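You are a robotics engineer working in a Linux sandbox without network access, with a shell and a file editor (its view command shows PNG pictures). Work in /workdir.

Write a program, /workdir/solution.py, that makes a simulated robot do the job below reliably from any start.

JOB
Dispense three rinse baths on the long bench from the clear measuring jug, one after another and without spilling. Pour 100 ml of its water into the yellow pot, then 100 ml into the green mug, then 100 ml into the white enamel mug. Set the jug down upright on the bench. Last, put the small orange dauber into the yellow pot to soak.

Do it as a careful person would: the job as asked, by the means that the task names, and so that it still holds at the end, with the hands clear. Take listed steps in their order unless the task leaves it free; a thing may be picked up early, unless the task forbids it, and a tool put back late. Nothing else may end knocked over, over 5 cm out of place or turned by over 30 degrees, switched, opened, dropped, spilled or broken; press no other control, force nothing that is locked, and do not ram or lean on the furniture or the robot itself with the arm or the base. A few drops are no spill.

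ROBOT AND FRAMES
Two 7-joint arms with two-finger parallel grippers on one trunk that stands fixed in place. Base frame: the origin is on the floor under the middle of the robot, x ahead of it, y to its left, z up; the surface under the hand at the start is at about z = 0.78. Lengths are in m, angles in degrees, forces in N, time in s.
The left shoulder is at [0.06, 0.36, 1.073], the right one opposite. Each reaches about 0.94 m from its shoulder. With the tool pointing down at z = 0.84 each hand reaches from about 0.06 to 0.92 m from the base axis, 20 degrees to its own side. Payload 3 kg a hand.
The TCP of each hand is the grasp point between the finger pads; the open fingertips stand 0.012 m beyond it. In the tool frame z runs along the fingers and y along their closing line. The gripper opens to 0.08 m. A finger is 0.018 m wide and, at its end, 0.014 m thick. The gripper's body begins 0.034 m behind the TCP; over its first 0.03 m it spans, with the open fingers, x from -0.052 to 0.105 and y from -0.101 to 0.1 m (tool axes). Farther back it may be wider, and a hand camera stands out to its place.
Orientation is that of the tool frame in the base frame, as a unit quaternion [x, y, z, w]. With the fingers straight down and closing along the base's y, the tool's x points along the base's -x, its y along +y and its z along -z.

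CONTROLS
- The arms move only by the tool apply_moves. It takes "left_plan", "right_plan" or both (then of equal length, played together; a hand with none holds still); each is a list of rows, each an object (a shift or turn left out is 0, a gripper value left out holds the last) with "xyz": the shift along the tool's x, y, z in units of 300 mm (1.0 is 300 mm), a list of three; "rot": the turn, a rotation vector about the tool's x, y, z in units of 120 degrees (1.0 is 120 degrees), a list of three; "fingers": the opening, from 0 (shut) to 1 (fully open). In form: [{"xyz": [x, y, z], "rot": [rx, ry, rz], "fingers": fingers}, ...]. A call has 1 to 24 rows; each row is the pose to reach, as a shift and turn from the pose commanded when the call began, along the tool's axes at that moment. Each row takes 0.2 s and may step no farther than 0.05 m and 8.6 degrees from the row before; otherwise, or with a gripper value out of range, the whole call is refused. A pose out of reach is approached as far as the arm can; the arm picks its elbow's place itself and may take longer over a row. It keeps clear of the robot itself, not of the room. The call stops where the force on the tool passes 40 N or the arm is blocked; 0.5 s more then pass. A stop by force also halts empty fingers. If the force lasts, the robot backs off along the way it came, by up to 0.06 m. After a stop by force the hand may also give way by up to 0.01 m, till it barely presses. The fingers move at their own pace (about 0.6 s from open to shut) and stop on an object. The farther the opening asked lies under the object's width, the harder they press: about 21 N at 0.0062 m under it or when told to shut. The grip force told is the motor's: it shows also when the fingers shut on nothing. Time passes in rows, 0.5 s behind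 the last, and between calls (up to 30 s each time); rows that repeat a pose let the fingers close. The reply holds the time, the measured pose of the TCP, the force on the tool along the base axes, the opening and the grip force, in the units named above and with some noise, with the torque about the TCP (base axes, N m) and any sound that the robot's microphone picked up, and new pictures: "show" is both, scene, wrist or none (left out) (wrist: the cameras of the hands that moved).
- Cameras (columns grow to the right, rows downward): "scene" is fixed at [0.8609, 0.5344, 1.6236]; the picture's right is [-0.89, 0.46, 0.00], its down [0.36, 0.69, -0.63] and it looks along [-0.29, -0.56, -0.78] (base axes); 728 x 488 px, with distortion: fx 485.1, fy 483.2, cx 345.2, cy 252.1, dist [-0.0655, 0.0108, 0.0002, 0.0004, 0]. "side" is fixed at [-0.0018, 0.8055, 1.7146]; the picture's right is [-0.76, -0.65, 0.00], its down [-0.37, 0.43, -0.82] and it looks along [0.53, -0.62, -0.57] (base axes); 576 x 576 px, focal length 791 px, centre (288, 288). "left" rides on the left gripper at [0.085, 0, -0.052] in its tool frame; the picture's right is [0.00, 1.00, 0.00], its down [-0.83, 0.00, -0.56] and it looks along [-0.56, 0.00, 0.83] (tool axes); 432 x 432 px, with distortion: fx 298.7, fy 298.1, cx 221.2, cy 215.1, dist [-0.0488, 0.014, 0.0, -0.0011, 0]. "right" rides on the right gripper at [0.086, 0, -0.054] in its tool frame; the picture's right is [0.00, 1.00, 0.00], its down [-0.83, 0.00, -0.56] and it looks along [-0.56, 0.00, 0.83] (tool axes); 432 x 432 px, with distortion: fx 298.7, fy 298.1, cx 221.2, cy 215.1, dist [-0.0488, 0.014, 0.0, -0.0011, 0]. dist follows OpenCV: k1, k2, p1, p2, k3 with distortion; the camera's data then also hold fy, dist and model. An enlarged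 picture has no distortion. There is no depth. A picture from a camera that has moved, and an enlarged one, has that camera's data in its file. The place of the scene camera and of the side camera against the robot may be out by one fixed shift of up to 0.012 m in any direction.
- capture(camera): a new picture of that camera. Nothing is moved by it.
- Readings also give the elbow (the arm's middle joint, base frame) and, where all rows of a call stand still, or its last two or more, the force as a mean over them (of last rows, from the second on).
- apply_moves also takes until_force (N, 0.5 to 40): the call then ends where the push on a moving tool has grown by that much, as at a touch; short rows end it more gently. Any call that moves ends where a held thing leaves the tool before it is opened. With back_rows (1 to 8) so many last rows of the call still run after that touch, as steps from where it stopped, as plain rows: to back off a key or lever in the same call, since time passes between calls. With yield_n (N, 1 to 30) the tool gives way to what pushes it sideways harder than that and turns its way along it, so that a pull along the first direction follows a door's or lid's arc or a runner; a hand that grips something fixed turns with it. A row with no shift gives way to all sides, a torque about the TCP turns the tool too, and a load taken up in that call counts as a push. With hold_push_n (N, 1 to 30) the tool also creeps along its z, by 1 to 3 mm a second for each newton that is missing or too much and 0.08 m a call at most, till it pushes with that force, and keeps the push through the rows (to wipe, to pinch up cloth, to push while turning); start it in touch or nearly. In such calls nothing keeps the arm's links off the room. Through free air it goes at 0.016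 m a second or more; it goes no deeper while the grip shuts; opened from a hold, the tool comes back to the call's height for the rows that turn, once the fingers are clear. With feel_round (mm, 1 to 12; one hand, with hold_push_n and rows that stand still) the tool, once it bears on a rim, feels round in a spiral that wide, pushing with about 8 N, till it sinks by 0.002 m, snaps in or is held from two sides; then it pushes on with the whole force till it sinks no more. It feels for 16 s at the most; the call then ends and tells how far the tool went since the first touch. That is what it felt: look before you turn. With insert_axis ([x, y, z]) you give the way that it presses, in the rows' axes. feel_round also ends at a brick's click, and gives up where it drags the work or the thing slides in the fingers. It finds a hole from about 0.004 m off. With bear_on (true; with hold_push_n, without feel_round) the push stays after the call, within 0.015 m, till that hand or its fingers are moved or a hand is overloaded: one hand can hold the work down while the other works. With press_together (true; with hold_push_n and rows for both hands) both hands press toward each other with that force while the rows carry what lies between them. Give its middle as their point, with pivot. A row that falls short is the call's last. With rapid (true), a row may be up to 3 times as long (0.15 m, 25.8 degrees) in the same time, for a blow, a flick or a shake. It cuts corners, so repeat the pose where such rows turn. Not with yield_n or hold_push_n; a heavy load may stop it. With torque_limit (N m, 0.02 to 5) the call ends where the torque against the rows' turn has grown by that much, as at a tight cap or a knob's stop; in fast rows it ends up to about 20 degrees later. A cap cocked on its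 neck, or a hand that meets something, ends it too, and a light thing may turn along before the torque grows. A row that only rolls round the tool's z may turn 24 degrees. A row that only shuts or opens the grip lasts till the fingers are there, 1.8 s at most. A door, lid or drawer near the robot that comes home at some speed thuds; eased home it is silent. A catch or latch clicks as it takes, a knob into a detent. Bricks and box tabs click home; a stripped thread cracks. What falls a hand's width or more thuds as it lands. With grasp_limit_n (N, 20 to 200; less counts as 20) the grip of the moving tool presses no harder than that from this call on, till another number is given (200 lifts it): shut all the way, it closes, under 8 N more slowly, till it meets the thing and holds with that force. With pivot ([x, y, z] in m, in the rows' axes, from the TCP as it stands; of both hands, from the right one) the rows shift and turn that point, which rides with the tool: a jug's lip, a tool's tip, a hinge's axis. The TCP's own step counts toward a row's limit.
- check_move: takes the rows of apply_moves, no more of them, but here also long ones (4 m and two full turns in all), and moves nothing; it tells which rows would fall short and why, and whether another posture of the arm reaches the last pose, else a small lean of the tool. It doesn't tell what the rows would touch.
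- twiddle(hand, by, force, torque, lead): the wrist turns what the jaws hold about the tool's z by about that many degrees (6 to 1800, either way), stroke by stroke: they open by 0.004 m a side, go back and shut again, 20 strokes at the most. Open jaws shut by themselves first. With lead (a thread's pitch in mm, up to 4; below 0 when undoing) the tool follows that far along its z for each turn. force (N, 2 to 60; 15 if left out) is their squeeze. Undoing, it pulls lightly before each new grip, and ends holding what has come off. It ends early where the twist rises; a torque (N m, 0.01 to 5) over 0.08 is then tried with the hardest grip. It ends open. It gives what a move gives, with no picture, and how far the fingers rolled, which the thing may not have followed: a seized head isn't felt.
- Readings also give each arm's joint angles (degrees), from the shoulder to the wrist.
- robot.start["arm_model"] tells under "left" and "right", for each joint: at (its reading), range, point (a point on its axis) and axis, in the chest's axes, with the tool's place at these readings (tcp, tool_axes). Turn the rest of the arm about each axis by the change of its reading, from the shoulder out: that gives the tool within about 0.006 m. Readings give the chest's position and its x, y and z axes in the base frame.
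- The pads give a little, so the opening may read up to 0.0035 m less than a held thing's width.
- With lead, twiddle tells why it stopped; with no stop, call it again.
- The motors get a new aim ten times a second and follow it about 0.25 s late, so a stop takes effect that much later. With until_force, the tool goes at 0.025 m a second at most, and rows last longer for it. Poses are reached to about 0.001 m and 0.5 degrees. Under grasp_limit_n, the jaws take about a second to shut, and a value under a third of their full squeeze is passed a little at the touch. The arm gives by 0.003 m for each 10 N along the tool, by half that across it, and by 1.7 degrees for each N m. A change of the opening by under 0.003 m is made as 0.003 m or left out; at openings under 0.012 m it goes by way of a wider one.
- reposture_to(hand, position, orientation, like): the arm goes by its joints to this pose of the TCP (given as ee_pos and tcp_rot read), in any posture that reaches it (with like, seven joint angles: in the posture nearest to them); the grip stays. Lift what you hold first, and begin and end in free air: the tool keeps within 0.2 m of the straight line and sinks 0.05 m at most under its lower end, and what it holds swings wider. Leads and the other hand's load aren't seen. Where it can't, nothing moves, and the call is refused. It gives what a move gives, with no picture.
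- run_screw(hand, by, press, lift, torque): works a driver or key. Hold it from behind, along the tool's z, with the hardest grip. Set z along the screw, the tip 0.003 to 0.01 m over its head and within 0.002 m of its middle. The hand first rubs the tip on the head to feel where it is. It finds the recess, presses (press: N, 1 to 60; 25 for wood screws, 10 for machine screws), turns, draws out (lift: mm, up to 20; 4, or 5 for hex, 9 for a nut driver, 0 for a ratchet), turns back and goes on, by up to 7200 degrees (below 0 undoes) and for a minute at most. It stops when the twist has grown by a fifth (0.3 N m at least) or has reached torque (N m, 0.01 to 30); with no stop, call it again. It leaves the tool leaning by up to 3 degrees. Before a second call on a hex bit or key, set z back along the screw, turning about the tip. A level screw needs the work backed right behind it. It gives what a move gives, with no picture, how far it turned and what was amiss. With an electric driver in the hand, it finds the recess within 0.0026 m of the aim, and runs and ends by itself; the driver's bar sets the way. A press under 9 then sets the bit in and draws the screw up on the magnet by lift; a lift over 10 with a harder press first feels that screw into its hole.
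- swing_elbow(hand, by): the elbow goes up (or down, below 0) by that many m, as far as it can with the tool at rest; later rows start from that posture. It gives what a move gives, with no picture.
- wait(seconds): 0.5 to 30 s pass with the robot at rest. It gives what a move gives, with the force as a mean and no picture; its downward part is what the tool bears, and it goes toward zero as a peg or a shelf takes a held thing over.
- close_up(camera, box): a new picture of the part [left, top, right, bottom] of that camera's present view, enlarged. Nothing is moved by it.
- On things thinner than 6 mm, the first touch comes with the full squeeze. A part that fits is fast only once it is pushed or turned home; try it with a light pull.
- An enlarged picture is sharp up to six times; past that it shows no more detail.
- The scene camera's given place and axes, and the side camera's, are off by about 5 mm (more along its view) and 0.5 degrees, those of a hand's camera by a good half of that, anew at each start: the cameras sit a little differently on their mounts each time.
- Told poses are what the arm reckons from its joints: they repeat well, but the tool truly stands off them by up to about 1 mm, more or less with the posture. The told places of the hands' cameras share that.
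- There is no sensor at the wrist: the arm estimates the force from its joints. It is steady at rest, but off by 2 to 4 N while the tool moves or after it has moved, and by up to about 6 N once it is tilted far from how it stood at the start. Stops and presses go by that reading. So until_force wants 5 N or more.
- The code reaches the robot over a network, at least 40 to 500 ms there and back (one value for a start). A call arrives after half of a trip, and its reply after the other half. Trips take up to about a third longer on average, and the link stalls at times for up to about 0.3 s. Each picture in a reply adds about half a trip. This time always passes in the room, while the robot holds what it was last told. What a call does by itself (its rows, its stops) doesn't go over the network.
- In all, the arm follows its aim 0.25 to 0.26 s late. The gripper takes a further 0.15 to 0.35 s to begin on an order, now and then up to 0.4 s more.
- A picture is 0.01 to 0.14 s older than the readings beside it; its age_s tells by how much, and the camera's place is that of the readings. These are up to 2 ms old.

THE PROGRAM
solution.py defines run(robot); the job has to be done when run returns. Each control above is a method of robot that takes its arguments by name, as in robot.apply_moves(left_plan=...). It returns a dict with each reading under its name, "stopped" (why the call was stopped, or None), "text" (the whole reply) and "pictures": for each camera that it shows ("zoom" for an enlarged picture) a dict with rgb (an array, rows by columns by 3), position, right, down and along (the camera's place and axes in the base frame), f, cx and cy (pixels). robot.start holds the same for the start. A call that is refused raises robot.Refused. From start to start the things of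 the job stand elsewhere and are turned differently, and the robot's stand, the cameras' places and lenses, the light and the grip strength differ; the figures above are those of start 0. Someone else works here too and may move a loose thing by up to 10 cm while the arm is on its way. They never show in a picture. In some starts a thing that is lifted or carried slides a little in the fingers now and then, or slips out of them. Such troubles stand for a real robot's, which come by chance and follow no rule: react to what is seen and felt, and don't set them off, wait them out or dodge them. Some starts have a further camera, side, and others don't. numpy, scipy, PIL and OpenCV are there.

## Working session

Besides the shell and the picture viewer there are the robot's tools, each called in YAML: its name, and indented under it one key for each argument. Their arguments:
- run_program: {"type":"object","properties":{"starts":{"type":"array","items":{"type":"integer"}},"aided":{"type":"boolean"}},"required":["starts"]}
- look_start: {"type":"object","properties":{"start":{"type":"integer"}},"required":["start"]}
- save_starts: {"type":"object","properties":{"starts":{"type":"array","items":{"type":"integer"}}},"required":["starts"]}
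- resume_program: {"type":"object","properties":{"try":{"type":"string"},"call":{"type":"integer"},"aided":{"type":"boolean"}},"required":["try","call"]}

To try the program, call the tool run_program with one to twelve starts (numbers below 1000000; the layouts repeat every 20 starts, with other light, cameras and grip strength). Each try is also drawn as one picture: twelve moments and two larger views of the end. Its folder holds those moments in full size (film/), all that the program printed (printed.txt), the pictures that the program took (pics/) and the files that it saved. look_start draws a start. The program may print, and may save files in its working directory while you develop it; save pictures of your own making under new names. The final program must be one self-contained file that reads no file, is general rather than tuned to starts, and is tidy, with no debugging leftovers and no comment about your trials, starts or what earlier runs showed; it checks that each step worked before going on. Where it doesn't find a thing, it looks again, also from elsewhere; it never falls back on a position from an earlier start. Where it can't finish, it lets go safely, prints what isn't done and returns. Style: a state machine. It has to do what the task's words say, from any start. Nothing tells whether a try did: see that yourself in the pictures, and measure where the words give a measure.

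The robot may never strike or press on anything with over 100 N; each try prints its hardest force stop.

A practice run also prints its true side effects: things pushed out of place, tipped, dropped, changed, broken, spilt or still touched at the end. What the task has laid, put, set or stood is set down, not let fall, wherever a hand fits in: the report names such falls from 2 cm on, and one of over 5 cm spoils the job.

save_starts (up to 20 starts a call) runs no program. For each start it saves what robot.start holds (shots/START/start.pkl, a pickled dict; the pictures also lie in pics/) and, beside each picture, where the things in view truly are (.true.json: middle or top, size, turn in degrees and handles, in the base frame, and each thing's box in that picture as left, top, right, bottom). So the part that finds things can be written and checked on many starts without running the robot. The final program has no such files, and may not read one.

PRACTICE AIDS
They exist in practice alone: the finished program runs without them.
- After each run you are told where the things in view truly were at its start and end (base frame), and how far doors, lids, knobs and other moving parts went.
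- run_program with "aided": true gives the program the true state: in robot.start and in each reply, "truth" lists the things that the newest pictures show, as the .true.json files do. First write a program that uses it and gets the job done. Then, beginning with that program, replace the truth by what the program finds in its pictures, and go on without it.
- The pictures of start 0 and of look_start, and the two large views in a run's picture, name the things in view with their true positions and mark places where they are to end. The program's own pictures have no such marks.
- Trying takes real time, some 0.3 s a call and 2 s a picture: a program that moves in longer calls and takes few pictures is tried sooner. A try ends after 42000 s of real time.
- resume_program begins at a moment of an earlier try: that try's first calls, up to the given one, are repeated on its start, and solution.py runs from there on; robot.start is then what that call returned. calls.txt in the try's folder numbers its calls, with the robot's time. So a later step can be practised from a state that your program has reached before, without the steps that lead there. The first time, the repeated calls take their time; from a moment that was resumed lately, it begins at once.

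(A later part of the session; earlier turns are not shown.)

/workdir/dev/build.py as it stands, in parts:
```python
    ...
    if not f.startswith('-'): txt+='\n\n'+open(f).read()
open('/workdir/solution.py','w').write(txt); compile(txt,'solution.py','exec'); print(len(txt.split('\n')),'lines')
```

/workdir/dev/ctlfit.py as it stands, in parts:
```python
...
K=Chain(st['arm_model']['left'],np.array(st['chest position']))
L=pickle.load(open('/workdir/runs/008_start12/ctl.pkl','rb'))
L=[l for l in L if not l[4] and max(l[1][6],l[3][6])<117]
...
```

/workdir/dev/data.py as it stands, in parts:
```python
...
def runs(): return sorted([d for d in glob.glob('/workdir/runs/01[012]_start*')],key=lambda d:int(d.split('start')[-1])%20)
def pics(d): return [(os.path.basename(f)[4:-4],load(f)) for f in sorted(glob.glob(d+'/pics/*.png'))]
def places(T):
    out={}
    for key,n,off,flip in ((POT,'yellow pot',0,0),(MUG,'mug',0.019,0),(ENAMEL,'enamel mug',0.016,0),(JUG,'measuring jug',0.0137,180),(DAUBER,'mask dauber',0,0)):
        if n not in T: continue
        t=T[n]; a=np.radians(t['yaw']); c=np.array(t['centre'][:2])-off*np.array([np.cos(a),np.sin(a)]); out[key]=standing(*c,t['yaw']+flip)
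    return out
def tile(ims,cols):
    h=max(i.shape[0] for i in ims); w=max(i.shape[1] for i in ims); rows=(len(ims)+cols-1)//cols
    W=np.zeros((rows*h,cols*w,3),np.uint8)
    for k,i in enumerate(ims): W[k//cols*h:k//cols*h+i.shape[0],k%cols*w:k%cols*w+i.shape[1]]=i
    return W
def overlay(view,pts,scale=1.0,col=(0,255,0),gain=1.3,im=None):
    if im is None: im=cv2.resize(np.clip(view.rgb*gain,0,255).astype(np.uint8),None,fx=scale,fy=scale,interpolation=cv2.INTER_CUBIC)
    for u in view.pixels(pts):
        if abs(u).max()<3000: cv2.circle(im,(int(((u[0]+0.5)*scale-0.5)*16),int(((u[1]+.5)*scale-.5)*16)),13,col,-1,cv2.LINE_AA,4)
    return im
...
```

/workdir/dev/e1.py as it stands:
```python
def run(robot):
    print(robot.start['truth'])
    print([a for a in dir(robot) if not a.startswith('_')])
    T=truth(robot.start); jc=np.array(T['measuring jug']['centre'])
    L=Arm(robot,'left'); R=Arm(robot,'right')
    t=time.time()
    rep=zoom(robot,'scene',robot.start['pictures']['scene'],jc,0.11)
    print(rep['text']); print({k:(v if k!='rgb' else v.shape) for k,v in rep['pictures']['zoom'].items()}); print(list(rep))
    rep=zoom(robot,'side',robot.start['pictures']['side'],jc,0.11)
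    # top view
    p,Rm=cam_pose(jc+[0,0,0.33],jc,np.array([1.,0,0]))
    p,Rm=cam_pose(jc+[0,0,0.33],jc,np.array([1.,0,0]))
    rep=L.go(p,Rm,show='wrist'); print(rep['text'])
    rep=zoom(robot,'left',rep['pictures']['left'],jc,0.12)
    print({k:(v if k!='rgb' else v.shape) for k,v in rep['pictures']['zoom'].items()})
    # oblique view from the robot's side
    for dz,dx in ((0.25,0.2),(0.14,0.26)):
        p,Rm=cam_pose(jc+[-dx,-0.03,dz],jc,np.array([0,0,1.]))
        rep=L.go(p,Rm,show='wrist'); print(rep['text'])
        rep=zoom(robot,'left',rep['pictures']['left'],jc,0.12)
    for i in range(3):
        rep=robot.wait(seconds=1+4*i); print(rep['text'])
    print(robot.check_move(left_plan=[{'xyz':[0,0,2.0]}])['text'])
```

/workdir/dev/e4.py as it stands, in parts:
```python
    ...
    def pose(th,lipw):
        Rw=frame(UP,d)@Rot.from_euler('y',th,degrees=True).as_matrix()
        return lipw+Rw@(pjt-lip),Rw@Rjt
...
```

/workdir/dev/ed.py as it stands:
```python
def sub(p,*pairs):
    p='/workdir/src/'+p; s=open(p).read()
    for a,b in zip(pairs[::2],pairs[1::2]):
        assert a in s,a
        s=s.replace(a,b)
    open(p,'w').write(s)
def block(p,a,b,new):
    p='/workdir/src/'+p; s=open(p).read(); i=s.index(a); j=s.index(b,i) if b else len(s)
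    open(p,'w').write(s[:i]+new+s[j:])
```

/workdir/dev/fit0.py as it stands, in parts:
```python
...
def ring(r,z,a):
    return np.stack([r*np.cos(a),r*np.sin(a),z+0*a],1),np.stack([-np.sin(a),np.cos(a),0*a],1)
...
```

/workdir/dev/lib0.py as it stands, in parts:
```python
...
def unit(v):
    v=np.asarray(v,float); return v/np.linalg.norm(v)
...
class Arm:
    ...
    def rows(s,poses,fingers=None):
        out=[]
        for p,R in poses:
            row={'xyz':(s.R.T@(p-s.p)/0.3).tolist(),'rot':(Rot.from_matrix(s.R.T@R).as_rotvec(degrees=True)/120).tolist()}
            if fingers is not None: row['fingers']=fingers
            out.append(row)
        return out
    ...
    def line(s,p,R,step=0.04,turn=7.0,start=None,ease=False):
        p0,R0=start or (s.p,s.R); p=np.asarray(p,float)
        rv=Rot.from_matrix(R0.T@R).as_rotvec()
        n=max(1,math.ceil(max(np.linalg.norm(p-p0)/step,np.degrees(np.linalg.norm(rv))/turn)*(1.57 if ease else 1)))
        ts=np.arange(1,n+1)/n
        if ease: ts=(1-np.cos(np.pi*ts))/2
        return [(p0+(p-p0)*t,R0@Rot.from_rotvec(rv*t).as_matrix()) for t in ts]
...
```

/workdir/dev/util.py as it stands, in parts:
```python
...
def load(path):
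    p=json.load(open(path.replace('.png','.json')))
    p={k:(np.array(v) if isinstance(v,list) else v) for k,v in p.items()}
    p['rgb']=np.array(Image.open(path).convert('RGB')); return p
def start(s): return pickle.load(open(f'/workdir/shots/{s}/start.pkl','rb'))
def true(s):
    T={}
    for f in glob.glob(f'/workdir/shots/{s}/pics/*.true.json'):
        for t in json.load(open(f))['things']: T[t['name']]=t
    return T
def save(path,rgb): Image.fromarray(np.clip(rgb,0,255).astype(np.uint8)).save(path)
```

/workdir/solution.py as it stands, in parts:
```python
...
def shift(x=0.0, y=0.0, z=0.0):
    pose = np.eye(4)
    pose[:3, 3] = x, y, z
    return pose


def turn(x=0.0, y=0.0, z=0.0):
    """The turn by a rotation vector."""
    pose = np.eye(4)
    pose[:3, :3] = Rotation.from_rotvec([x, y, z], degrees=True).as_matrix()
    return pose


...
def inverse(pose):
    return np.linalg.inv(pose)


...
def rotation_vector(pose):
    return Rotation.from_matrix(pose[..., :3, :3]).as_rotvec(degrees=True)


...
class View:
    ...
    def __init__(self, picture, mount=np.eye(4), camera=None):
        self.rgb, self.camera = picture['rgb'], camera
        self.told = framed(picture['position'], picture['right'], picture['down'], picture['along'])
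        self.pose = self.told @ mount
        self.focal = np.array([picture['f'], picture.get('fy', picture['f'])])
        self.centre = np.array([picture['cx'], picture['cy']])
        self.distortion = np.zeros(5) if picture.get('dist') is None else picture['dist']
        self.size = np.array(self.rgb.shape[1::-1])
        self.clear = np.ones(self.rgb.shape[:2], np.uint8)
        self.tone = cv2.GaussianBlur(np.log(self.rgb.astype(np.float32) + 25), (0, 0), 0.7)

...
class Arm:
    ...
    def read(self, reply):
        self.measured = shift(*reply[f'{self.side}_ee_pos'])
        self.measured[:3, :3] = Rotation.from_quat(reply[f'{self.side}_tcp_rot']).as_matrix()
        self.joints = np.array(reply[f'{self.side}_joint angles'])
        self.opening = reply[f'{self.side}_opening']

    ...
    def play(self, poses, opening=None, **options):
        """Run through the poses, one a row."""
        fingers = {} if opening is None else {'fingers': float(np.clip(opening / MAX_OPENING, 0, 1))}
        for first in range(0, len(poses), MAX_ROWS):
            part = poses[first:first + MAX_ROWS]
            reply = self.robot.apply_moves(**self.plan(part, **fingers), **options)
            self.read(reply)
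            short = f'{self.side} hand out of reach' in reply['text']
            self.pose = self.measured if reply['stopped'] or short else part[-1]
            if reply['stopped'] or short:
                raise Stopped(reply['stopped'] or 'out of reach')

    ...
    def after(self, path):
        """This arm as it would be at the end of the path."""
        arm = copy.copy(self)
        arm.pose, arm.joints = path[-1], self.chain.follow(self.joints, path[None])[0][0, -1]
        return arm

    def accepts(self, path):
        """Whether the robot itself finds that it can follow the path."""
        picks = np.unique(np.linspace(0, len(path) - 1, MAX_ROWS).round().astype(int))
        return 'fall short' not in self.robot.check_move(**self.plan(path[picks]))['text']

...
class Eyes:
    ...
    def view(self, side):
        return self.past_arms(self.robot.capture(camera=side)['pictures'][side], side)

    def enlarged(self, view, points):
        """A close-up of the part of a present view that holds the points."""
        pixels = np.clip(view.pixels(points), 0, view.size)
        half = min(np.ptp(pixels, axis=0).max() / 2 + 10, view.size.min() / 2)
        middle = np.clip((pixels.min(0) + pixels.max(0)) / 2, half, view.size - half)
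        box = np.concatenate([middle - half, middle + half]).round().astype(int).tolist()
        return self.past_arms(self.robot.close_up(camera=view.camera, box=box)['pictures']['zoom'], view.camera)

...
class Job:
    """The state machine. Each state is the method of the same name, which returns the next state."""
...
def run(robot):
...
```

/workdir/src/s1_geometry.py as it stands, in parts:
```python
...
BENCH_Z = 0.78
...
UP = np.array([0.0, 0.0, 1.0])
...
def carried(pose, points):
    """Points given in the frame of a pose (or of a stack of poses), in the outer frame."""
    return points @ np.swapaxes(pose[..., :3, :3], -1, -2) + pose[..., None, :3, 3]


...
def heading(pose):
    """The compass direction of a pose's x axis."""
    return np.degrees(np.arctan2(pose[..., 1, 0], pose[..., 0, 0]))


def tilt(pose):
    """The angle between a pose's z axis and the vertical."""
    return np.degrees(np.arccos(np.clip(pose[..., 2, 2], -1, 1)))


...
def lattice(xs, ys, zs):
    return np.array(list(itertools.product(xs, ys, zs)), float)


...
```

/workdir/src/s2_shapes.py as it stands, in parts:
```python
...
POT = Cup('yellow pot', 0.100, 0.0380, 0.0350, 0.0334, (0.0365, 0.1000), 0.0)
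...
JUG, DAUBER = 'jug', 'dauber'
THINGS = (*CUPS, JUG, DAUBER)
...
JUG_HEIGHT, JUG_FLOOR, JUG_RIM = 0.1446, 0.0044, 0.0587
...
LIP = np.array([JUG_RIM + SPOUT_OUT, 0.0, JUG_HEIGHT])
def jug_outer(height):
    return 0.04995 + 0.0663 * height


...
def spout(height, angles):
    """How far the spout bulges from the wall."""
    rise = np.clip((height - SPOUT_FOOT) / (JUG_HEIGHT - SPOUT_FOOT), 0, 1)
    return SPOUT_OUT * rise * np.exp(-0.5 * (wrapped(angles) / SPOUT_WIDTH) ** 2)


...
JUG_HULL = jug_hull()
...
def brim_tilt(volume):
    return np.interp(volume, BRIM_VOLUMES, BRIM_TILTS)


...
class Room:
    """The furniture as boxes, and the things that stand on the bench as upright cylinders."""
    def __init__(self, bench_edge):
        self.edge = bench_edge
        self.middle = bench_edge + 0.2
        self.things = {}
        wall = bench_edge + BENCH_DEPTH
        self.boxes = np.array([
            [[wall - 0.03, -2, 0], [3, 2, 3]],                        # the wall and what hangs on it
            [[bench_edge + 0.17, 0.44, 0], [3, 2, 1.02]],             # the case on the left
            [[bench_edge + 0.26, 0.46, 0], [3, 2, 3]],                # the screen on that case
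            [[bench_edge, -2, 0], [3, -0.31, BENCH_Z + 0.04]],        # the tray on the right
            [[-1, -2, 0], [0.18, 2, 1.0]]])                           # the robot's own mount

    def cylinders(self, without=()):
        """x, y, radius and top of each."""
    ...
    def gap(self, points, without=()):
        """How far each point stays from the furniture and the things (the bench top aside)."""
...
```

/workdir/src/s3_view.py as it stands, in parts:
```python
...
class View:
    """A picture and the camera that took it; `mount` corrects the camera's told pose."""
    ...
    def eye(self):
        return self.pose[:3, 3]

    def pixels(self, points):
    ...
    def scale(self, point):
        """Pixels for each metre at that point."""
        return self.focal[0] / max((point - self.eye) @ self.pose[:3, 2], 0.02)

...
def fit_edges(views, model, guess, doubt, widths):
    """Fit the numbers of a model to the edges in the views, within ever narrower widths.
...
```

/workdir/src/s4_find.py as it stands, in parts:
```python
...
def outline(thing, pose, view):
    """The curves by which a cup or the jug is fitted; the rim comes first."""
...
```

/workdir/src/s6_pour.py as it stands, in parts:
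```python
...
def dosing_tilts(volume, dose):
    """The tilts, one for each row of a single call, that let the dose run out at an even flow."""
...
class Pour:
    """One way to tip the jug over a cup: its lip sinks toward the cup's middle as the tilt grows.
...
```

View /workdir/dev/m.png

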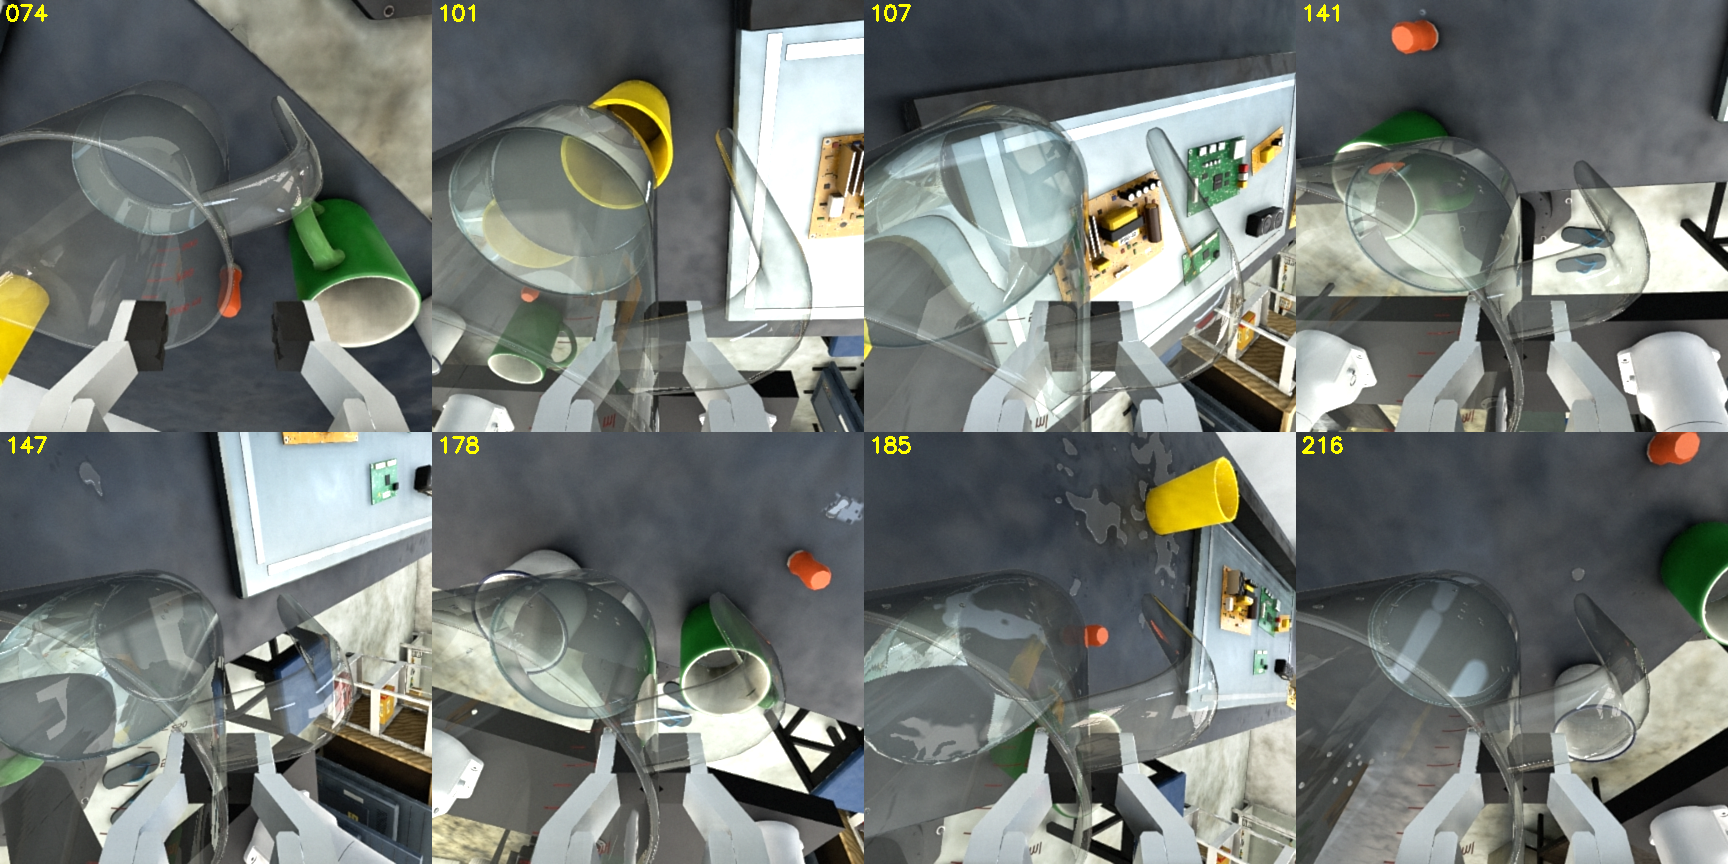

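```bash
cd /workdir/dev; cat util.py | head -30; cat > replay.py <<'E'
"""Replay an unaided try offline: kinematic arms, recorded pictures. Writes dev/rp_<start>.pkl with the fit_carried inputs."""
import sys,glob,os,pickle,importlib.util,numpy as np
from util import load
d='/workdir/runs/'+sys.argv[1]; s=int(d.split('start')[-1])
spec=importlib.util.spec_from_file_location('sol',d+'/solution.py'); S=importlib.util.module_from_spec(spec); sys.modules['sol']=S; spec.loader.exec_module(S)
R=S.Rotation; files=[f for f in sorted(glob.glob(d+'/pics/*.png')) if not os.path.basename(f).startswith('000')]
calls=[l.split()[3] for l in open(d+'/calls.txt') if l[0].isdigit()]
class Off(BaseException): pass
class Fake:
    class Refused(Exception): pass
    def __init__(f):
        f.start=pickle.load(open(f'/workdir/shots/{s}/start.pkl','rb')); f.k=0; f.n=0; f.st={k:v for k,v in f.start.items() if k.startswith(('left_','right_'))}
    def rep(f,name,**k):
        f.n+=1
        return dict(f.st,stopped=None,text='',**k)
    def pic(f,kind):
        if f.k>=len(files) or not files[f.k].endswith(kind+'.png'): print('diverged at',f.k<len(files) and files[f.k][-13:],kind); raise Off
        f.k+=1; f.file=files[f.k-1]; return {kind:load(f.file)}
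    def capture(f,camera):
        p=f.pic(camera); arm=JOB.arms[camera]; e=np.linalg.norm((arm.pose@S.CAMERA)[:3,3]-p[camera]['position'])
        if e>0.012: print('  camera off %.0f mm at'%(1000*e),f.file[-13:])
        return f.rep('capture',pictures=p)
    def close_up(f,camera,box): f.box=box; return f.rep('close_up',pictures=f.pic('zoom'))
    def wait(f,seconds): return f.rep('wait')
    def check_move(f,**k): return f.rep('check_move')
    def apply_moves(f,**k):
        side='left' if 'left_plan' in k else 'right'; arm=JOB.arms[side]; rows=k[side+'_plan']
        path=np.stack([arm.pose@S.shift(*np.array(r['xyz'])*0.3)@S.turn(*np.array(r['rot'])*120) for r in rows]); b=arm.after(path)
        f.st[side+'_ee_pos']=path[-1][:3,3]; f.st[side+'_tcp_rot']=R.from_matrix(path[-1][:3,:3]).as_quat(); f.st[side+'_joint angles']=b.joints
        if 'fingers' in rows[-1]: f.st[side+'_opening']=rows[-1]['fingers']*0.08 or (0.02 if JOB.jug_down else 0.0045)
        return f.rep('apply_moves')
_init=S.Job.__init__
def init(self,r):
    global JOB; JOB=self; _init(self,r)
S.Job.__init__=init
for st in S.State:
    if st.name!='DONE':
        def g(self,f=getattr(S.Job,st.name.lower()),n=st.name.lower()):
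            global STATE; STATE=n; return f(self)
        setattr(S.Job,st.name.lower(),g)
OUT=[]; _fit=S.fit_carried
def fit(view,tool,fresh,levels=None):
    r=_fit(view,tool,fresh,levels); t=''
    if r[0] is not None: P=S.shift(*fresh[:3,3]); T=S.inverse(P)@fresh@S.inverse(r[0])@P; t=f'slide {1000*(r[0]-fresh)[2,3]:.0f} rot {S.rotation_vector(T).round(1)}'
    print(F.file[-12:-9],STATE,r[1] and round(r[1],1),t,flush=True)
    OUT.append(dict(file=F.file,state=STATE,mount=JOB.eyes.mounts[view.camera],clear=view.clear,tool=tool,fresh=fresh,grip=JOB.grip,levels=levels,out=r,mounts=dict(JOB.eyes.mounts),side=JOB.arm.side)); return r
S.fit_carried=fit
OWN=[]; _look=S.Job.look
def look(self):
    r=_look(self)
    if self.held==S.JUG: OWN.append(dict(file=files[F.k-(2 if self.arm.side=='left' else 1)],other=files[F.k-(1 if self.arm.side=='left' else 2)],state=STATE,side=self.arm.side,mounts=dict(self.eyes.mounts),fresh=self.fresh_grip,grip=self.grip,tool=self.arm.pose,things={str(k):v for k,v in self.room.things.items()}))
    return r
S.Job.look=look
F=Fake()
try: S.run(F)
except Off: pass
pickle.dump((OUT,OWN),open(f'/workdir/dev/rp_{s}.pkl','wb'))
E
time python3 replay.py 025_start113
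```

```text
import json,glob,pickle,sys,os
import numpy as np, cv2
from PIL import Image
def load(path):
    p=json.load(open(path.replace('.png','.json')))
    p={k:(np.array(v) if isinstance(v,list) else v) for k,v in p.items()}
    p['rgb']=np.array(Image.open(path).convert('RGB')); return p
def start(s): return pickle.load(open(f'/workdir/shots/{s}/start.pkl','rb'))
def true(s):
    T={}
    for f in glob.glob(f'/workdir/shots/{s}/pics/*.true.json'):
        for t in json.load(open(f))['things']: T[t['name']]=t
    return T
def save(path,rgb): Image.fromarray(np.clip(rgb,0,255).astype(np.uint8)).save(path)
043 fetch_jug None slide -0 rot [-0.2 -0.4  0.4]
082 take_jug None 
088 gauge 391.9 slide 2 rot [-0.   0.8 -1.2]
093 gauge 390.5 slide 1 rot [ 0.   0.6 -2.8]
103 pour None slide 1 rot [-1.  -0.5  0.2]
119 gauge None 
124 gauge None 
130 gauge None 
135 gauge None 
yellow pot: 100 ml
  camera off 47 mm at 141_right.png
143 pour None 
  camera off 30 mm at 147_right.png
157 gauge None 
162 gauge None slide 1 rot [ 0.9 -0.3  1.6]
168 gauge None slide -2 rot [ -1.3  -1.  -12.3]
173 gauge None 
green mug: 100 ml
  camera off 155 mm at 178_right.png
diverged at /181_zoom.png right
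real	0m18.877s
user	0m18.279s
sys	0m0.703s
```

```bash
cd /workdir/dev; cat > t_wide.py <<'E'
from data import *
from s7_eyes import *
np.set_printoptions(suppress=True,linewidth=200,precision=2)
OUT,OWN=pickle.load(open('rp_113.pkl','rb')); ims=[]
for o in OUT[2:3]+OUT[5:8]:
    v=View(load(o['file']),o['mount']); v.clear=o['clear']; tool,fresh=o['tool'],o['fresh']; sight=unit(tool[:3,3]-0.05*UP-v.eye)
    grip=lambda n:turn(z=-n[1])@shift(z=n[0])@fresh@turn(*n[2:4])
    seem=lambda n:shift(*n[4]*unit(np.cross(UP,sight))+n[5]*sight)@tool@inverse(grip(n))
    fits=[fit_edges([v],lambda n,_:outline(JUG,seem(n),v),[s,0,0,p,0,0],[0.005,8,1.5,5,0.002,1e-4],[0.003,0.003,0.002,0.0015,0.001,0.0007]) for s in np.arange(0,0.04,0.008) for p in (-20,-10,0,10,20)]
    fits.sort(key=lambda f:-f[1][0]@([1,1]+[0.3]*6))
    for f in fits[:2]: print(o['file'][-12:],f[0]*[1000,1,1,1,1000,1000],f[1][0])
    im=overlay(v,np.vstack([c for c,_ in outline(JUG,seem(fits[0][0]),v)]),440/v.size[0]); im=overlay(v,np.vstack([c for c,_ in outline(JUG,tool@inverse(fresh),v)]),440/v.size[0],(255,0,0),im=im); ims.append(im)
save('m.png',tile(ims,4))
E
python3 t_wide.py; for s in 100 108; do echo == $s; python3 replay.py 025_start$s; done
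```

```text
088_zoom.png [ 1.63 -2.12  0.9  -0.09 -0.92 -0.01] [0.85 0.86 0.29 0.76 0.8  0.59 0.   0.  ]
088_zoom.png [ 1.67 -2.12  0.88 -0.09 -0.92 -0.01] [0.85 0.86 0.3  0.76 0.81 0.59 0.   0.  ]
119_zoom.png [13.32 -5.88  0.47 12.49 -0.65  0.  ] [0.88 0.88 0.52 0.64 0.52 0.71 0.   0.  ]
119_zoom.png [13.36 -5.6   0.42 12.51 -0.63  0.  ] [0.88 0.87 0.58 0.66 0.59 0.59 0.   0.  ]
124_zoom.png [12.99 -4.22  0.23 12.47 -0.45 -0.01] [0.9  0.96 0.17 0.76 0.38 0.71 0.   0.  ]
124_zoom.png [12.98 -4.17  0.23 12.46 -0.45 -0.01] [0.9  0.96 0.17 0.75 0.4  0.69 0.   0.  ]
130_zoom.png [12.78 -4.49  0.28 12.72 -0.7  -0.  ] [0.59 0.99 0.26 0.56 0.76 0.79 0.   0.  ]
130_zoom.png [12.71 -4.39  0.36 12.7  -0.7  -0.  ] [0.59 0.97 0.26 0.57 0.76 0.82 0.   0.  ]
== 100
043 take_jug None slide 6 rot [0.7 0.3 0.7]
049 gauge 428.8 slide 6 rot [0.2 0.5 1.2]
057 gauge 430.4 slide 10 rot [-0.   0.3  3.8]
068 pour None slide 10 rot [0.3 1.  2.1]
083 gauge 359.8 slide 12 rot [3.  0.  3.6]
092 gauge 363.3 slide 11 rot [ 2.7 -0.2  5.4]
  camera off 15 mm at /098_left.png
102 pour None 
  camera off 347 mm at /108_left.png
diverged at /118_left.png right
== 108
042 take_jug None slide 37 rot [-1.5  2.2 -1.4]
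TAKE_JUG: the jug slid in the fingers
092 take_jug None slide 2 rot [-0.3  0.1 -1.3]
100 gauge 383.4 slide 9 rot [ 0.2 -0.3 -2.9]
107 gauge 385.3 slide 10 rot [ 0.6  0.9 -3.8]
117 pour None slide 14 rot [ 0.4  0.6 -2.4]
  camera off 175 mm at /121_left.png
diverged at 130_right.png left
```

View /workdir/dev/m.png

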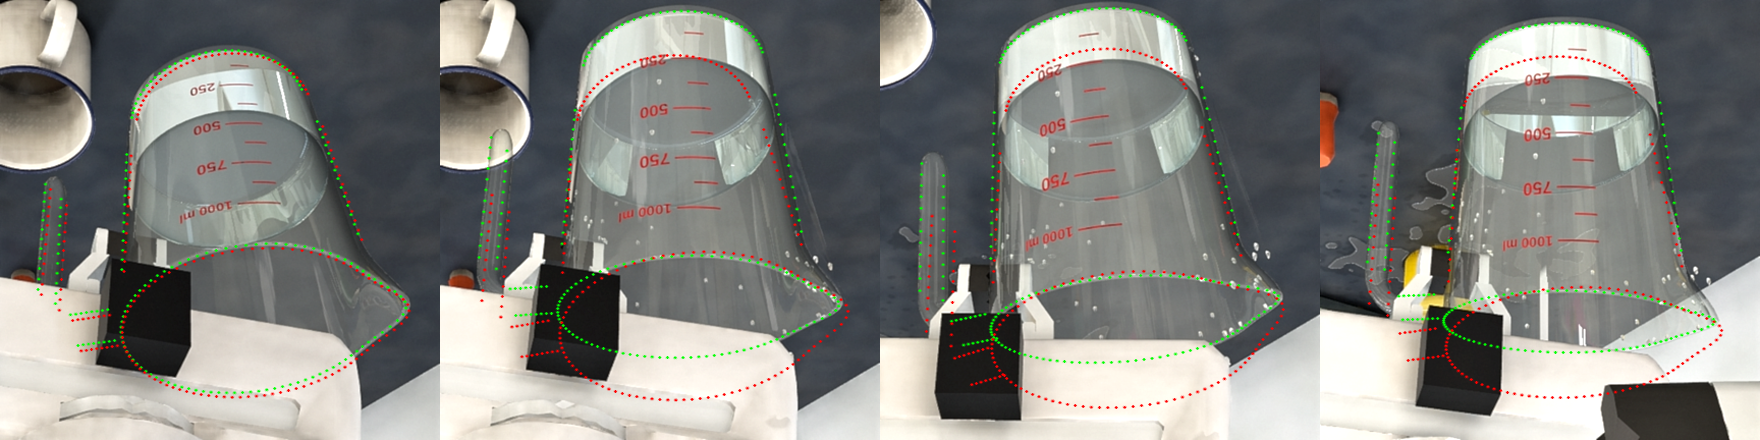

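```bash
cd /workdir/dev; cat > t_col2.py <<'E'
from data import *
from s7_eyes import *
from s6_pour import *
np.set_printoptions(suppress=True,linewidth=200,precision=3)
OUT,OWN=pickle.load(open('rp_113.pkl','rb')); o=[o for o in OWN if '107_' in o['file']][0]
jug=o['tool']@inverse(o['grip']); T=places(true(113)); room=Room(0.36); room.things={next(t for t in THINGS if str(t)==k):v for k,v in o['things'].items()}
print('pot believed',room.things[POT][:2,3],'true',T[POT][:2,3],'tilt',tilt(jug),'yaw',heading(jug),'lip',carried(jug,LIP[None]))
yaw=round(heading(jug)/15)*15
for ahead in (0,0.1,0.2):
    p=Pour(room,POT,390.5,yaw,ahead); print(ahead,np.abs(p.jug([p.ready])[0]-jug).max())
p=min((Pour(room,POT,390.5,yaw,a) for a in (0,0.1,0.2)),key=lambda p:np.abs(p.jug([p.ready])[0]-jug).max()); print('brim',brim_tilt(390.5),dosing_tilts(390.5,100).max())
for t in (30,40,45,50,55,60,65,70):
    P=p.jug([t])[0]; H=carried(P,JUG_HULL); rim=carried(T[POT],ring(0.038,0.1,np.arange(0,360,3))); L=carried(inverse(P),rim); ang=np.degrees(np.arctan2(L[:,1],L[:,0])); ok=L[:,2]<JUG_HEIGHT
    print(t,'lip',carried(P,LIP[None])[0]-T[POT][:3,3]-[0,0,.1],'lowest',H[H[:,2].argmin()],'wall gap',(np.hypot(L[:,0],L[:,1])-jug_outer(L[:,2])-spout(L[:,2],ang))[ok].min().round(4))
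v=View(load(o['other']),o['mounts']['left']); im=overlay(v,carried(jug,JUG_HULL),5); c=(5*v.pixels(jug[:3,3][None])[0]).astype(int); a=im[c[1]-330:c[1]+330,c[0]-330:c[0]+330]
b=np.array(Image.open(sorted(glob.glob('../runs/025_start113/film/*'))[7]).convert('RGB')); print(b.shape); b=cv2.resize(b[60:330,130:430],(733,660),interpolation=cv2.INTER_CUBIC)
save('m.png',np.hstack([a,b]))
E
python3 t_col2.py; ls ../runs/025_start113/film
```

```text
pot believed [ 0.823 -0.218] true [ 0.824 -0.217] tilt 44.536023862854734 yaw 105.0 lip [[ 0.824 -0.209  0.92 ]]
0 0.013893705780404386
0.1 0.0037911709255336046
0.2 0.01608402065262171
brim 54.566483553839554 63.82837331495915
30 lip [-0.011  0.035  0.117] lowest [ 0.836 -0.269  0.882] wall gap 0.0137
40 lip [-0.006  0.017  0.06 ] lowest [ 0.846 -0.305  0.842] wall gap 0.0118
45 lip [-0.004  0.008  0.038] lowest [ 0.851 -0.322  0.83 ] wall gap 0.0085
50 lip [-0.001 -0.002  0.025] lowest [ 0.855 -0.338  0.828] wall gap 0.0094
55 lip [ 0.    -0.006  0.016] lowest [ 0.858 -0.349  0.83 ] wall gap 0.0079
60 lip [ 0.    -0.006  0.015] lowest [ 0.859 -0.354  0.84 ] wall gap 0.0102
65 lip [ 0.    -0.006  0.015] lowest [ 0.86  -0.358  0.852] wall gap 0.0132
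70 lip [ 0.    -0.006  0.015] lowest [ 0.861 -0.361  0.865] wall gap 0.0163
(400, 640, 3)
00_0s.png
01_21s.png
02_51s.png
03_69s.png
04_88s.png
05_120s.png
06_142s.png
07_180s.png
08_211s.png
09_252s.png
10_316s.png
11_367s.png
```

View /workdir/dev/m.png

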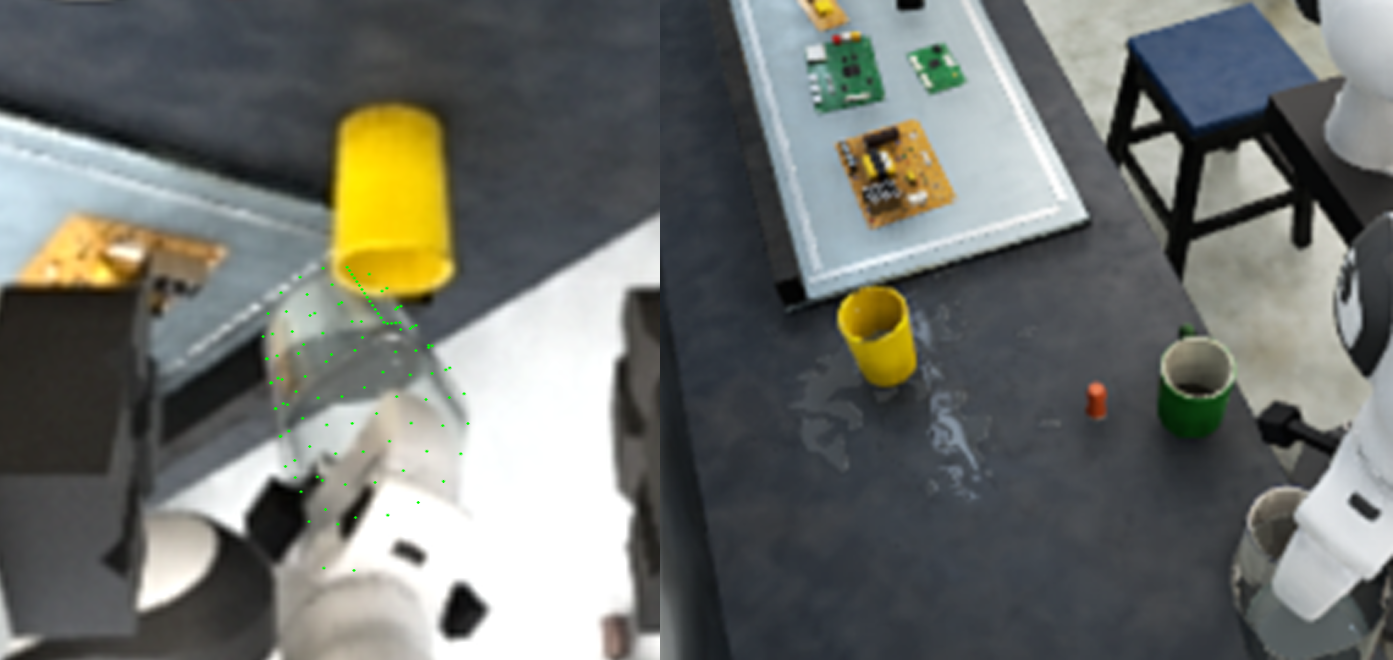

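```bash
cd /workdir/dev; cat > t_rail.py <<'E'
from data import *
from s7_eyes import *
OUT,OWN=pickle.load(open('rp_113.pkl','rb')); M=OWN[0]['mounts']; ims=[]; P=np.array([0.87,-0.35,0.80])
for f in sorted(glob.glob('../runs/025_start113/pics/*.png')):
    cam=f[:-4].split('_')[-1]; v=View(load(f),M.get(cam,np.eye(4))) if cam!='zoom' else None
    if v is None or (P-v.eye)@v.pose[:3,2]<0.1: continue
    u=v.pixels(P[None])[0]
    if (u<30).any() or (u>v.size-30).any(): continue
    print(f[-13:],round(np.linalg.norm(P-v.eye),2),v.eye.round(2),end=' | ')
    if f[-13:-4].lstrip('/')[:3] not in sys.argv[1:]: continue
    h=0.11*v.scale(P); k=220/h; A=np.array([[k,0,220-k*u[0]],[0,k,220-k*u[1]]]); im=cv2.warpAffine(np.clip((v.rgb/255)**0.6*255,0,255).astype(np.uint8),A,(440,440),flags=cv2.INTER_CUBIC); cv2.putText(im,f[-13:],(5,20),0,0.6,(255,255,0),2)
    for g in range(0,440,40): cv2.line(im,(g,432),(g,440),(255,0,0)); cv2.line(im,(0,g),(8,g),(255,0,0))
    ims.append(im); pickle.dump((v,A),open(f'/tmp/v{len(ims)}.pkl','wb'))
if ims: save('m.png',tile(ims,4))
E
python3 t_rail.py 000 012 023 024 107 185 
```

```text
000_right.png 0.61 [ 0.48 -0.26  1.26] | 000_scene.png 1.21 [0.82 0.44 1.71] | /011_left.png 0.79 [0.67 0.17 1.35] | 012_right.png 0.61 [ 0.68 -0.17  1.35] | /023_left.png 1.13 [0.34 0.52 1.29] | 024_right.png 0.74 [ 0.34 -0.52  1.28] | /029_left.png 0.64 [0.77 0.2  1.1 ] | 030_right.png 0.74 [ 0.34 -0.52  1.28] | /034_left.png 0.6 [0.77 0.2  1.01] | 035_right.png 0.74 [ 0.34 -0.52  1.28] | 042_right.png 0.74 [ 0.34 -0.52  1.28] | /048_left.png 0.55 [ 0.45 -0.14  1.08] | 049_right.png 0.74 [ 0.34 -0.52  1.28] | /059_left.png 0.56 [ 0.45 -0.14  1.1 ] | 060_right.png 0.74 [ 0.34 -0.52  1.28] | /068_left.png 1.13 [0.34 0.52 1.29] | /073_left.png 1.13 [0.34 0.52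 1.29] | /081_left.png 1.13 [0.34 0.52 1.29] | /087_left.png 1.13 [0.34 0.52 1.29] | /092_left.png 1.13 [0.34 0.52 1.29] | /100_left.png 1.13 [0.34 0.52 1.29] | 101_right.png 0.29 [ 0.9  -0.27  1.08] | /102_left.png 1.13 [0.34 0.52 1.29] | /106_left.png 1.13 [0.34 0.52 1.29] | 107_right.png 0.27 [ 0.91 -0.28  1.06] | /118_left.png 1.13 [0.34 0.52 1.29] | /123_left.png 1.13 [0.34 0.52 1.29] | /129_left.png 1.13 [0.34 0.52 1.29] | /134_left.png 1.13 [0.34 0.52 1.29] | /140_left.png 1.13 [0.34 0.52 1.29] | /142_left.png 1.13 [0.34 0.52 1.29] | /146_left.png 1.13 [0.34 0.52 1.29] | /156_left.png 1.13 [0.34 0.52 1.29] | /161_left.png 1.13 [0.34 0.52 1.29] | /166_left.png 1.13 [0.34 0.52 1.29] | /172_left.png 1.13 [0.34 0.52 1.29] | /177_left.png 1.13 [0.34 0.52 1.29] | /179_left.png 1.13 [0.34 0.52 1.29] | /184_left.png 1.13 [0.34 0.52 1.29] | 185_right.png 0.62 [0.6  0.16 1.03] | /193_left.png 1.13 [0.34 0.52 1.29] | /199_left.png 1.13 [0.34 0.52 1.29] | /204_left.png 1.13 [0.34 0.52 1.29] | /209_left.png 1.13 [0.34 0.52 1.29] | /215_left.png 1.13 [0.34 0.52 1.29] | /224_left.png 1.13 [0.34 0.52 1.29] | /229_left.png 1.13 [0.34 0.52 1.29] | /233_left.png 1.13 [0.34 0.52 1.29] | /243_left.png 1.13 [0.34 0.52 1.29] | 244_right.png 0.28 [ 0.91 -0.23  1.06] | /247_left.png 1.13 [0.34 0.52 1.29] | /258_left.png 1.13 [0.34 0.52 1.29] | 259_right.png 0.37 [ 0.83 -0.21  1.14] | 260_right.png 0.37 [ 0.83 -0.21  1.14] | 
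```

View /workdir/dev/m.png

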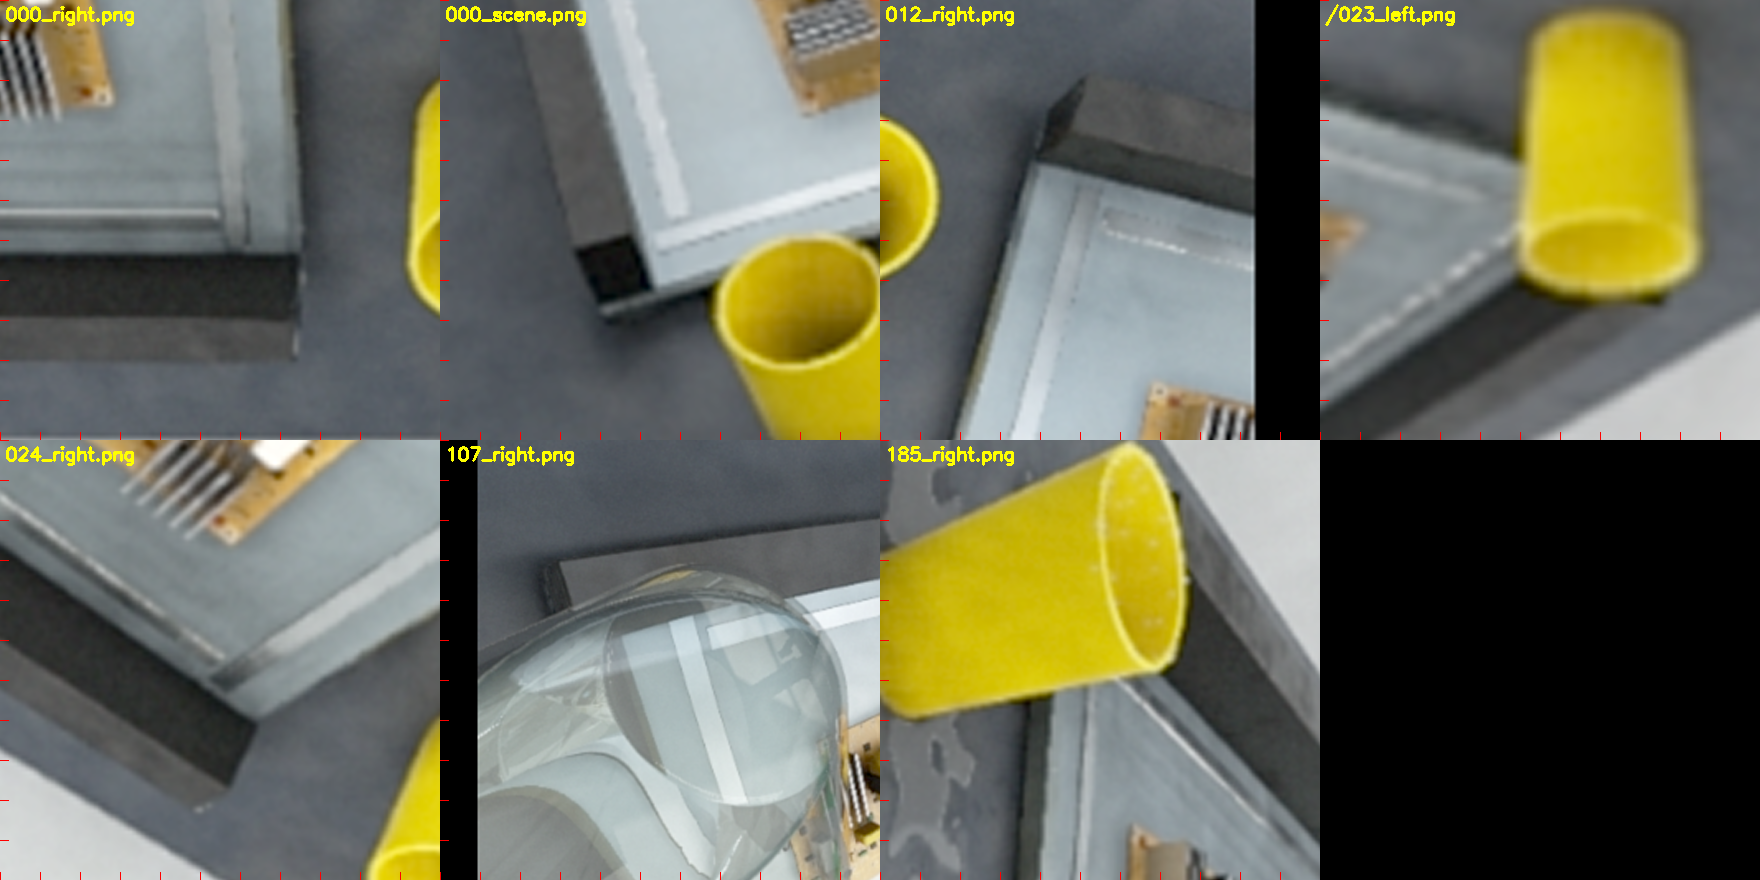

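```bash
cd /workdir/dev; cat > t_rail2.py <<'E'
from data import *
from s7_eyes import *
from scipy.optimize import least_squares
V={k:pickle.load(open(f'/tmp/v{k}.pkl','rb')) for k in range(1,8)}
for n,obs in dict(topfar={1:(296,361),3:(207,76),5:(198,372),6:(120,123)},topnear={1:(297,317),3:(180,123),5:(231,346),2:(195,235)},foot={1:(301,255),3:(158,160),5:(258,282),2:(212,288)}).items():
    r=least_squares(lambda p:np.concatenate([(V[k][1]@[*V[k][0].pixels(p[None])[0],1]-u) for k,u in obs.items()]),[0.87,-0.33,0.82]); print(n,r.x.round(4),r.fun.round(0))
E
python3 t_rail2.py; python3 - <<'E'
from data import *
from s7_eyes import *
for s in range(20):
    T=true(s); b=T['long bench top']; p=T.get('power board'); print(s,b.get('top') or b.get('centre'),p and (p['centre'],p['size'],p['foot_top_z']),[k for k in T if k not in('measuring jug','yellow pot','mug','enamel mug','long bench top','mask dauber','power board')])
E
```

```text
topfar [ 0.9179 -0.3115  0.8506] [-2.  1.  0. -0. -2. -2. -3.  2.]
topnear [ 0.888  -0.3081  0.8478] [  2.  -3.   1.  13.   8.   3. -18.  -2.]
foot [ 0.8878 -0.311   0.8032] [ -2.  -4.  -4.   6.   5.   2. -12.  -4.]
0 [0.66, 0.05, 0.78] None []
1 [0.56, -0.05, 0.78] ([0.64, -0.58, 0.813], [0.17, 0.12, 0.027], [0.8, 0.827]) []
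2 [0.66, 0.0, 0.78] ([0.74, -0.53, 0.813], [0.17, 0.12, 0.027], [0.8, 0.827]) []
3 [0.61, 0.05, 0.78] None []
4 [0.66, 0.0, 0.78] None []
5 [0.46, 0.05, 0.78] ([0.54, -0.48, 0.813], [0.17, 0.12, 0.027], [0.8, 0.827]) []
6 [0.66, 0.0, 0.78] ([0.74, -0.53, 0.813], [0.17, 0.12, 0.027], [0.8, 0.827]) []
7 [0.66, 0.05, 0.78] ([0.74, -0.48, 0.813], [0.17, 0.12, 0.027], [0.8, 0.827]) []
8 [0.66, 0.05, 0.78] None []
9 [0.66, 0.05, 0.78] None []
10 [0.66, 0.05, 0.78] None []
11 [0.66, 0.05, 0.78] None []
12 [0.71, 0.0, 0.78] None []
13 [0.66, 0.05, 0.78] None []
14 [0.66, 0.05, 0.78] None []
15 [0.66, 0.05, 0.78] None []
16 [0.66, 0.05, 0.78] None []
17 [0.61, 0.0, 0.78] ([0.69, -0.53, 0.813], [0.17, 0.12, 0.027], [0.8, 0.827]) []
18 [0.61, 0.05, 0.78] ([0.69, -0.48, 0.813], [0.17, 0.12, 0.027], [0.8, 0.827]) []
19 [0.66, 0.05, 0.78] None []
```

```bash
cd /workdir/dev; cat >> t_col2.py <<'E'
dense=ring(jug_outer(np.linspace(0,0.14,29)[:,None]),np.linspace(0,0.14,29)[:,None],np.arange(0,360,3))
room.boxes=np.array([[[0.888,-2,0],[0.918,-0.31,0.85]]]); room.things={}
print([(t,round(1000*float(room.gap(carried(p.jug([t])[0],dense)).min()))) for t in (40,44.5,48,52,56,60,64)])
E
python3 t_col2.py | tail -1
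python3 - <<'E'
from ed import *
sub('s2_shapes.py',"""            [[bench_edge, -2, 0], [3, -0.31, BENCH_Z + 0.04]],        # the tray on the right
""","""            [[bench_edge, -2, 0], [3, -0.31, BENCH_Z + 0.04]],        # the tray on the right
            [[bench_edge + 0.28, -2, 0], [3, -0.37, BENCH_Z + 0.06]],  # the boards on that tray
            [[wall - 0.085, -2, 0], [3, -0.3, BENCH_Z + 0.08]],       # the rail along its back
""")
E
cat > t_box2.py <<'E'
from data import *
from s7_eyes import *
ims=[]
for s,cam in ((113,'scene'),(101,'scene'),(5,'scene'),(113,'side')):
    st=start(s); v=View(st['pictures'][cam]); b=true(s)['long bench top']; e=(b.get('top') or b['centre'])[0]-0.3; room=Room(e); k=880/v.size[0] if cam=='scene' else 590/v.size[1]
    im=cv2.resize(v.rgb,None,fx=k,fy=k,interpolation=cv2.INTER_CUBIC)
    for (lo,hi),col in zip(room.boxes[:6],[(255,0,0),(0,255,0),(0,255,255),(255,0,255),(255,255,0),(255,128,0)]):
        lo=np.maximum(lo,[0,-0.9,0.78]); hi=np.minimum(hi,[e+0.6,0.8,1.15]); C=lattice(*zip(lo,hi))
        for i in range(8):
            for j in range(i):
                if bin(i^j).count('1')==1: im=overlay(v,np.linspace(C[i],C[j],60),k,col,im=im)
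    ims.append(im)
save('m.png',tile(ims,2))
E
python3 t_box2.py
```

```text
[(40, 3), (44.5, -4), (48, -6), (52, -8), (56, -6), (60, -1), (64, 5)]
```

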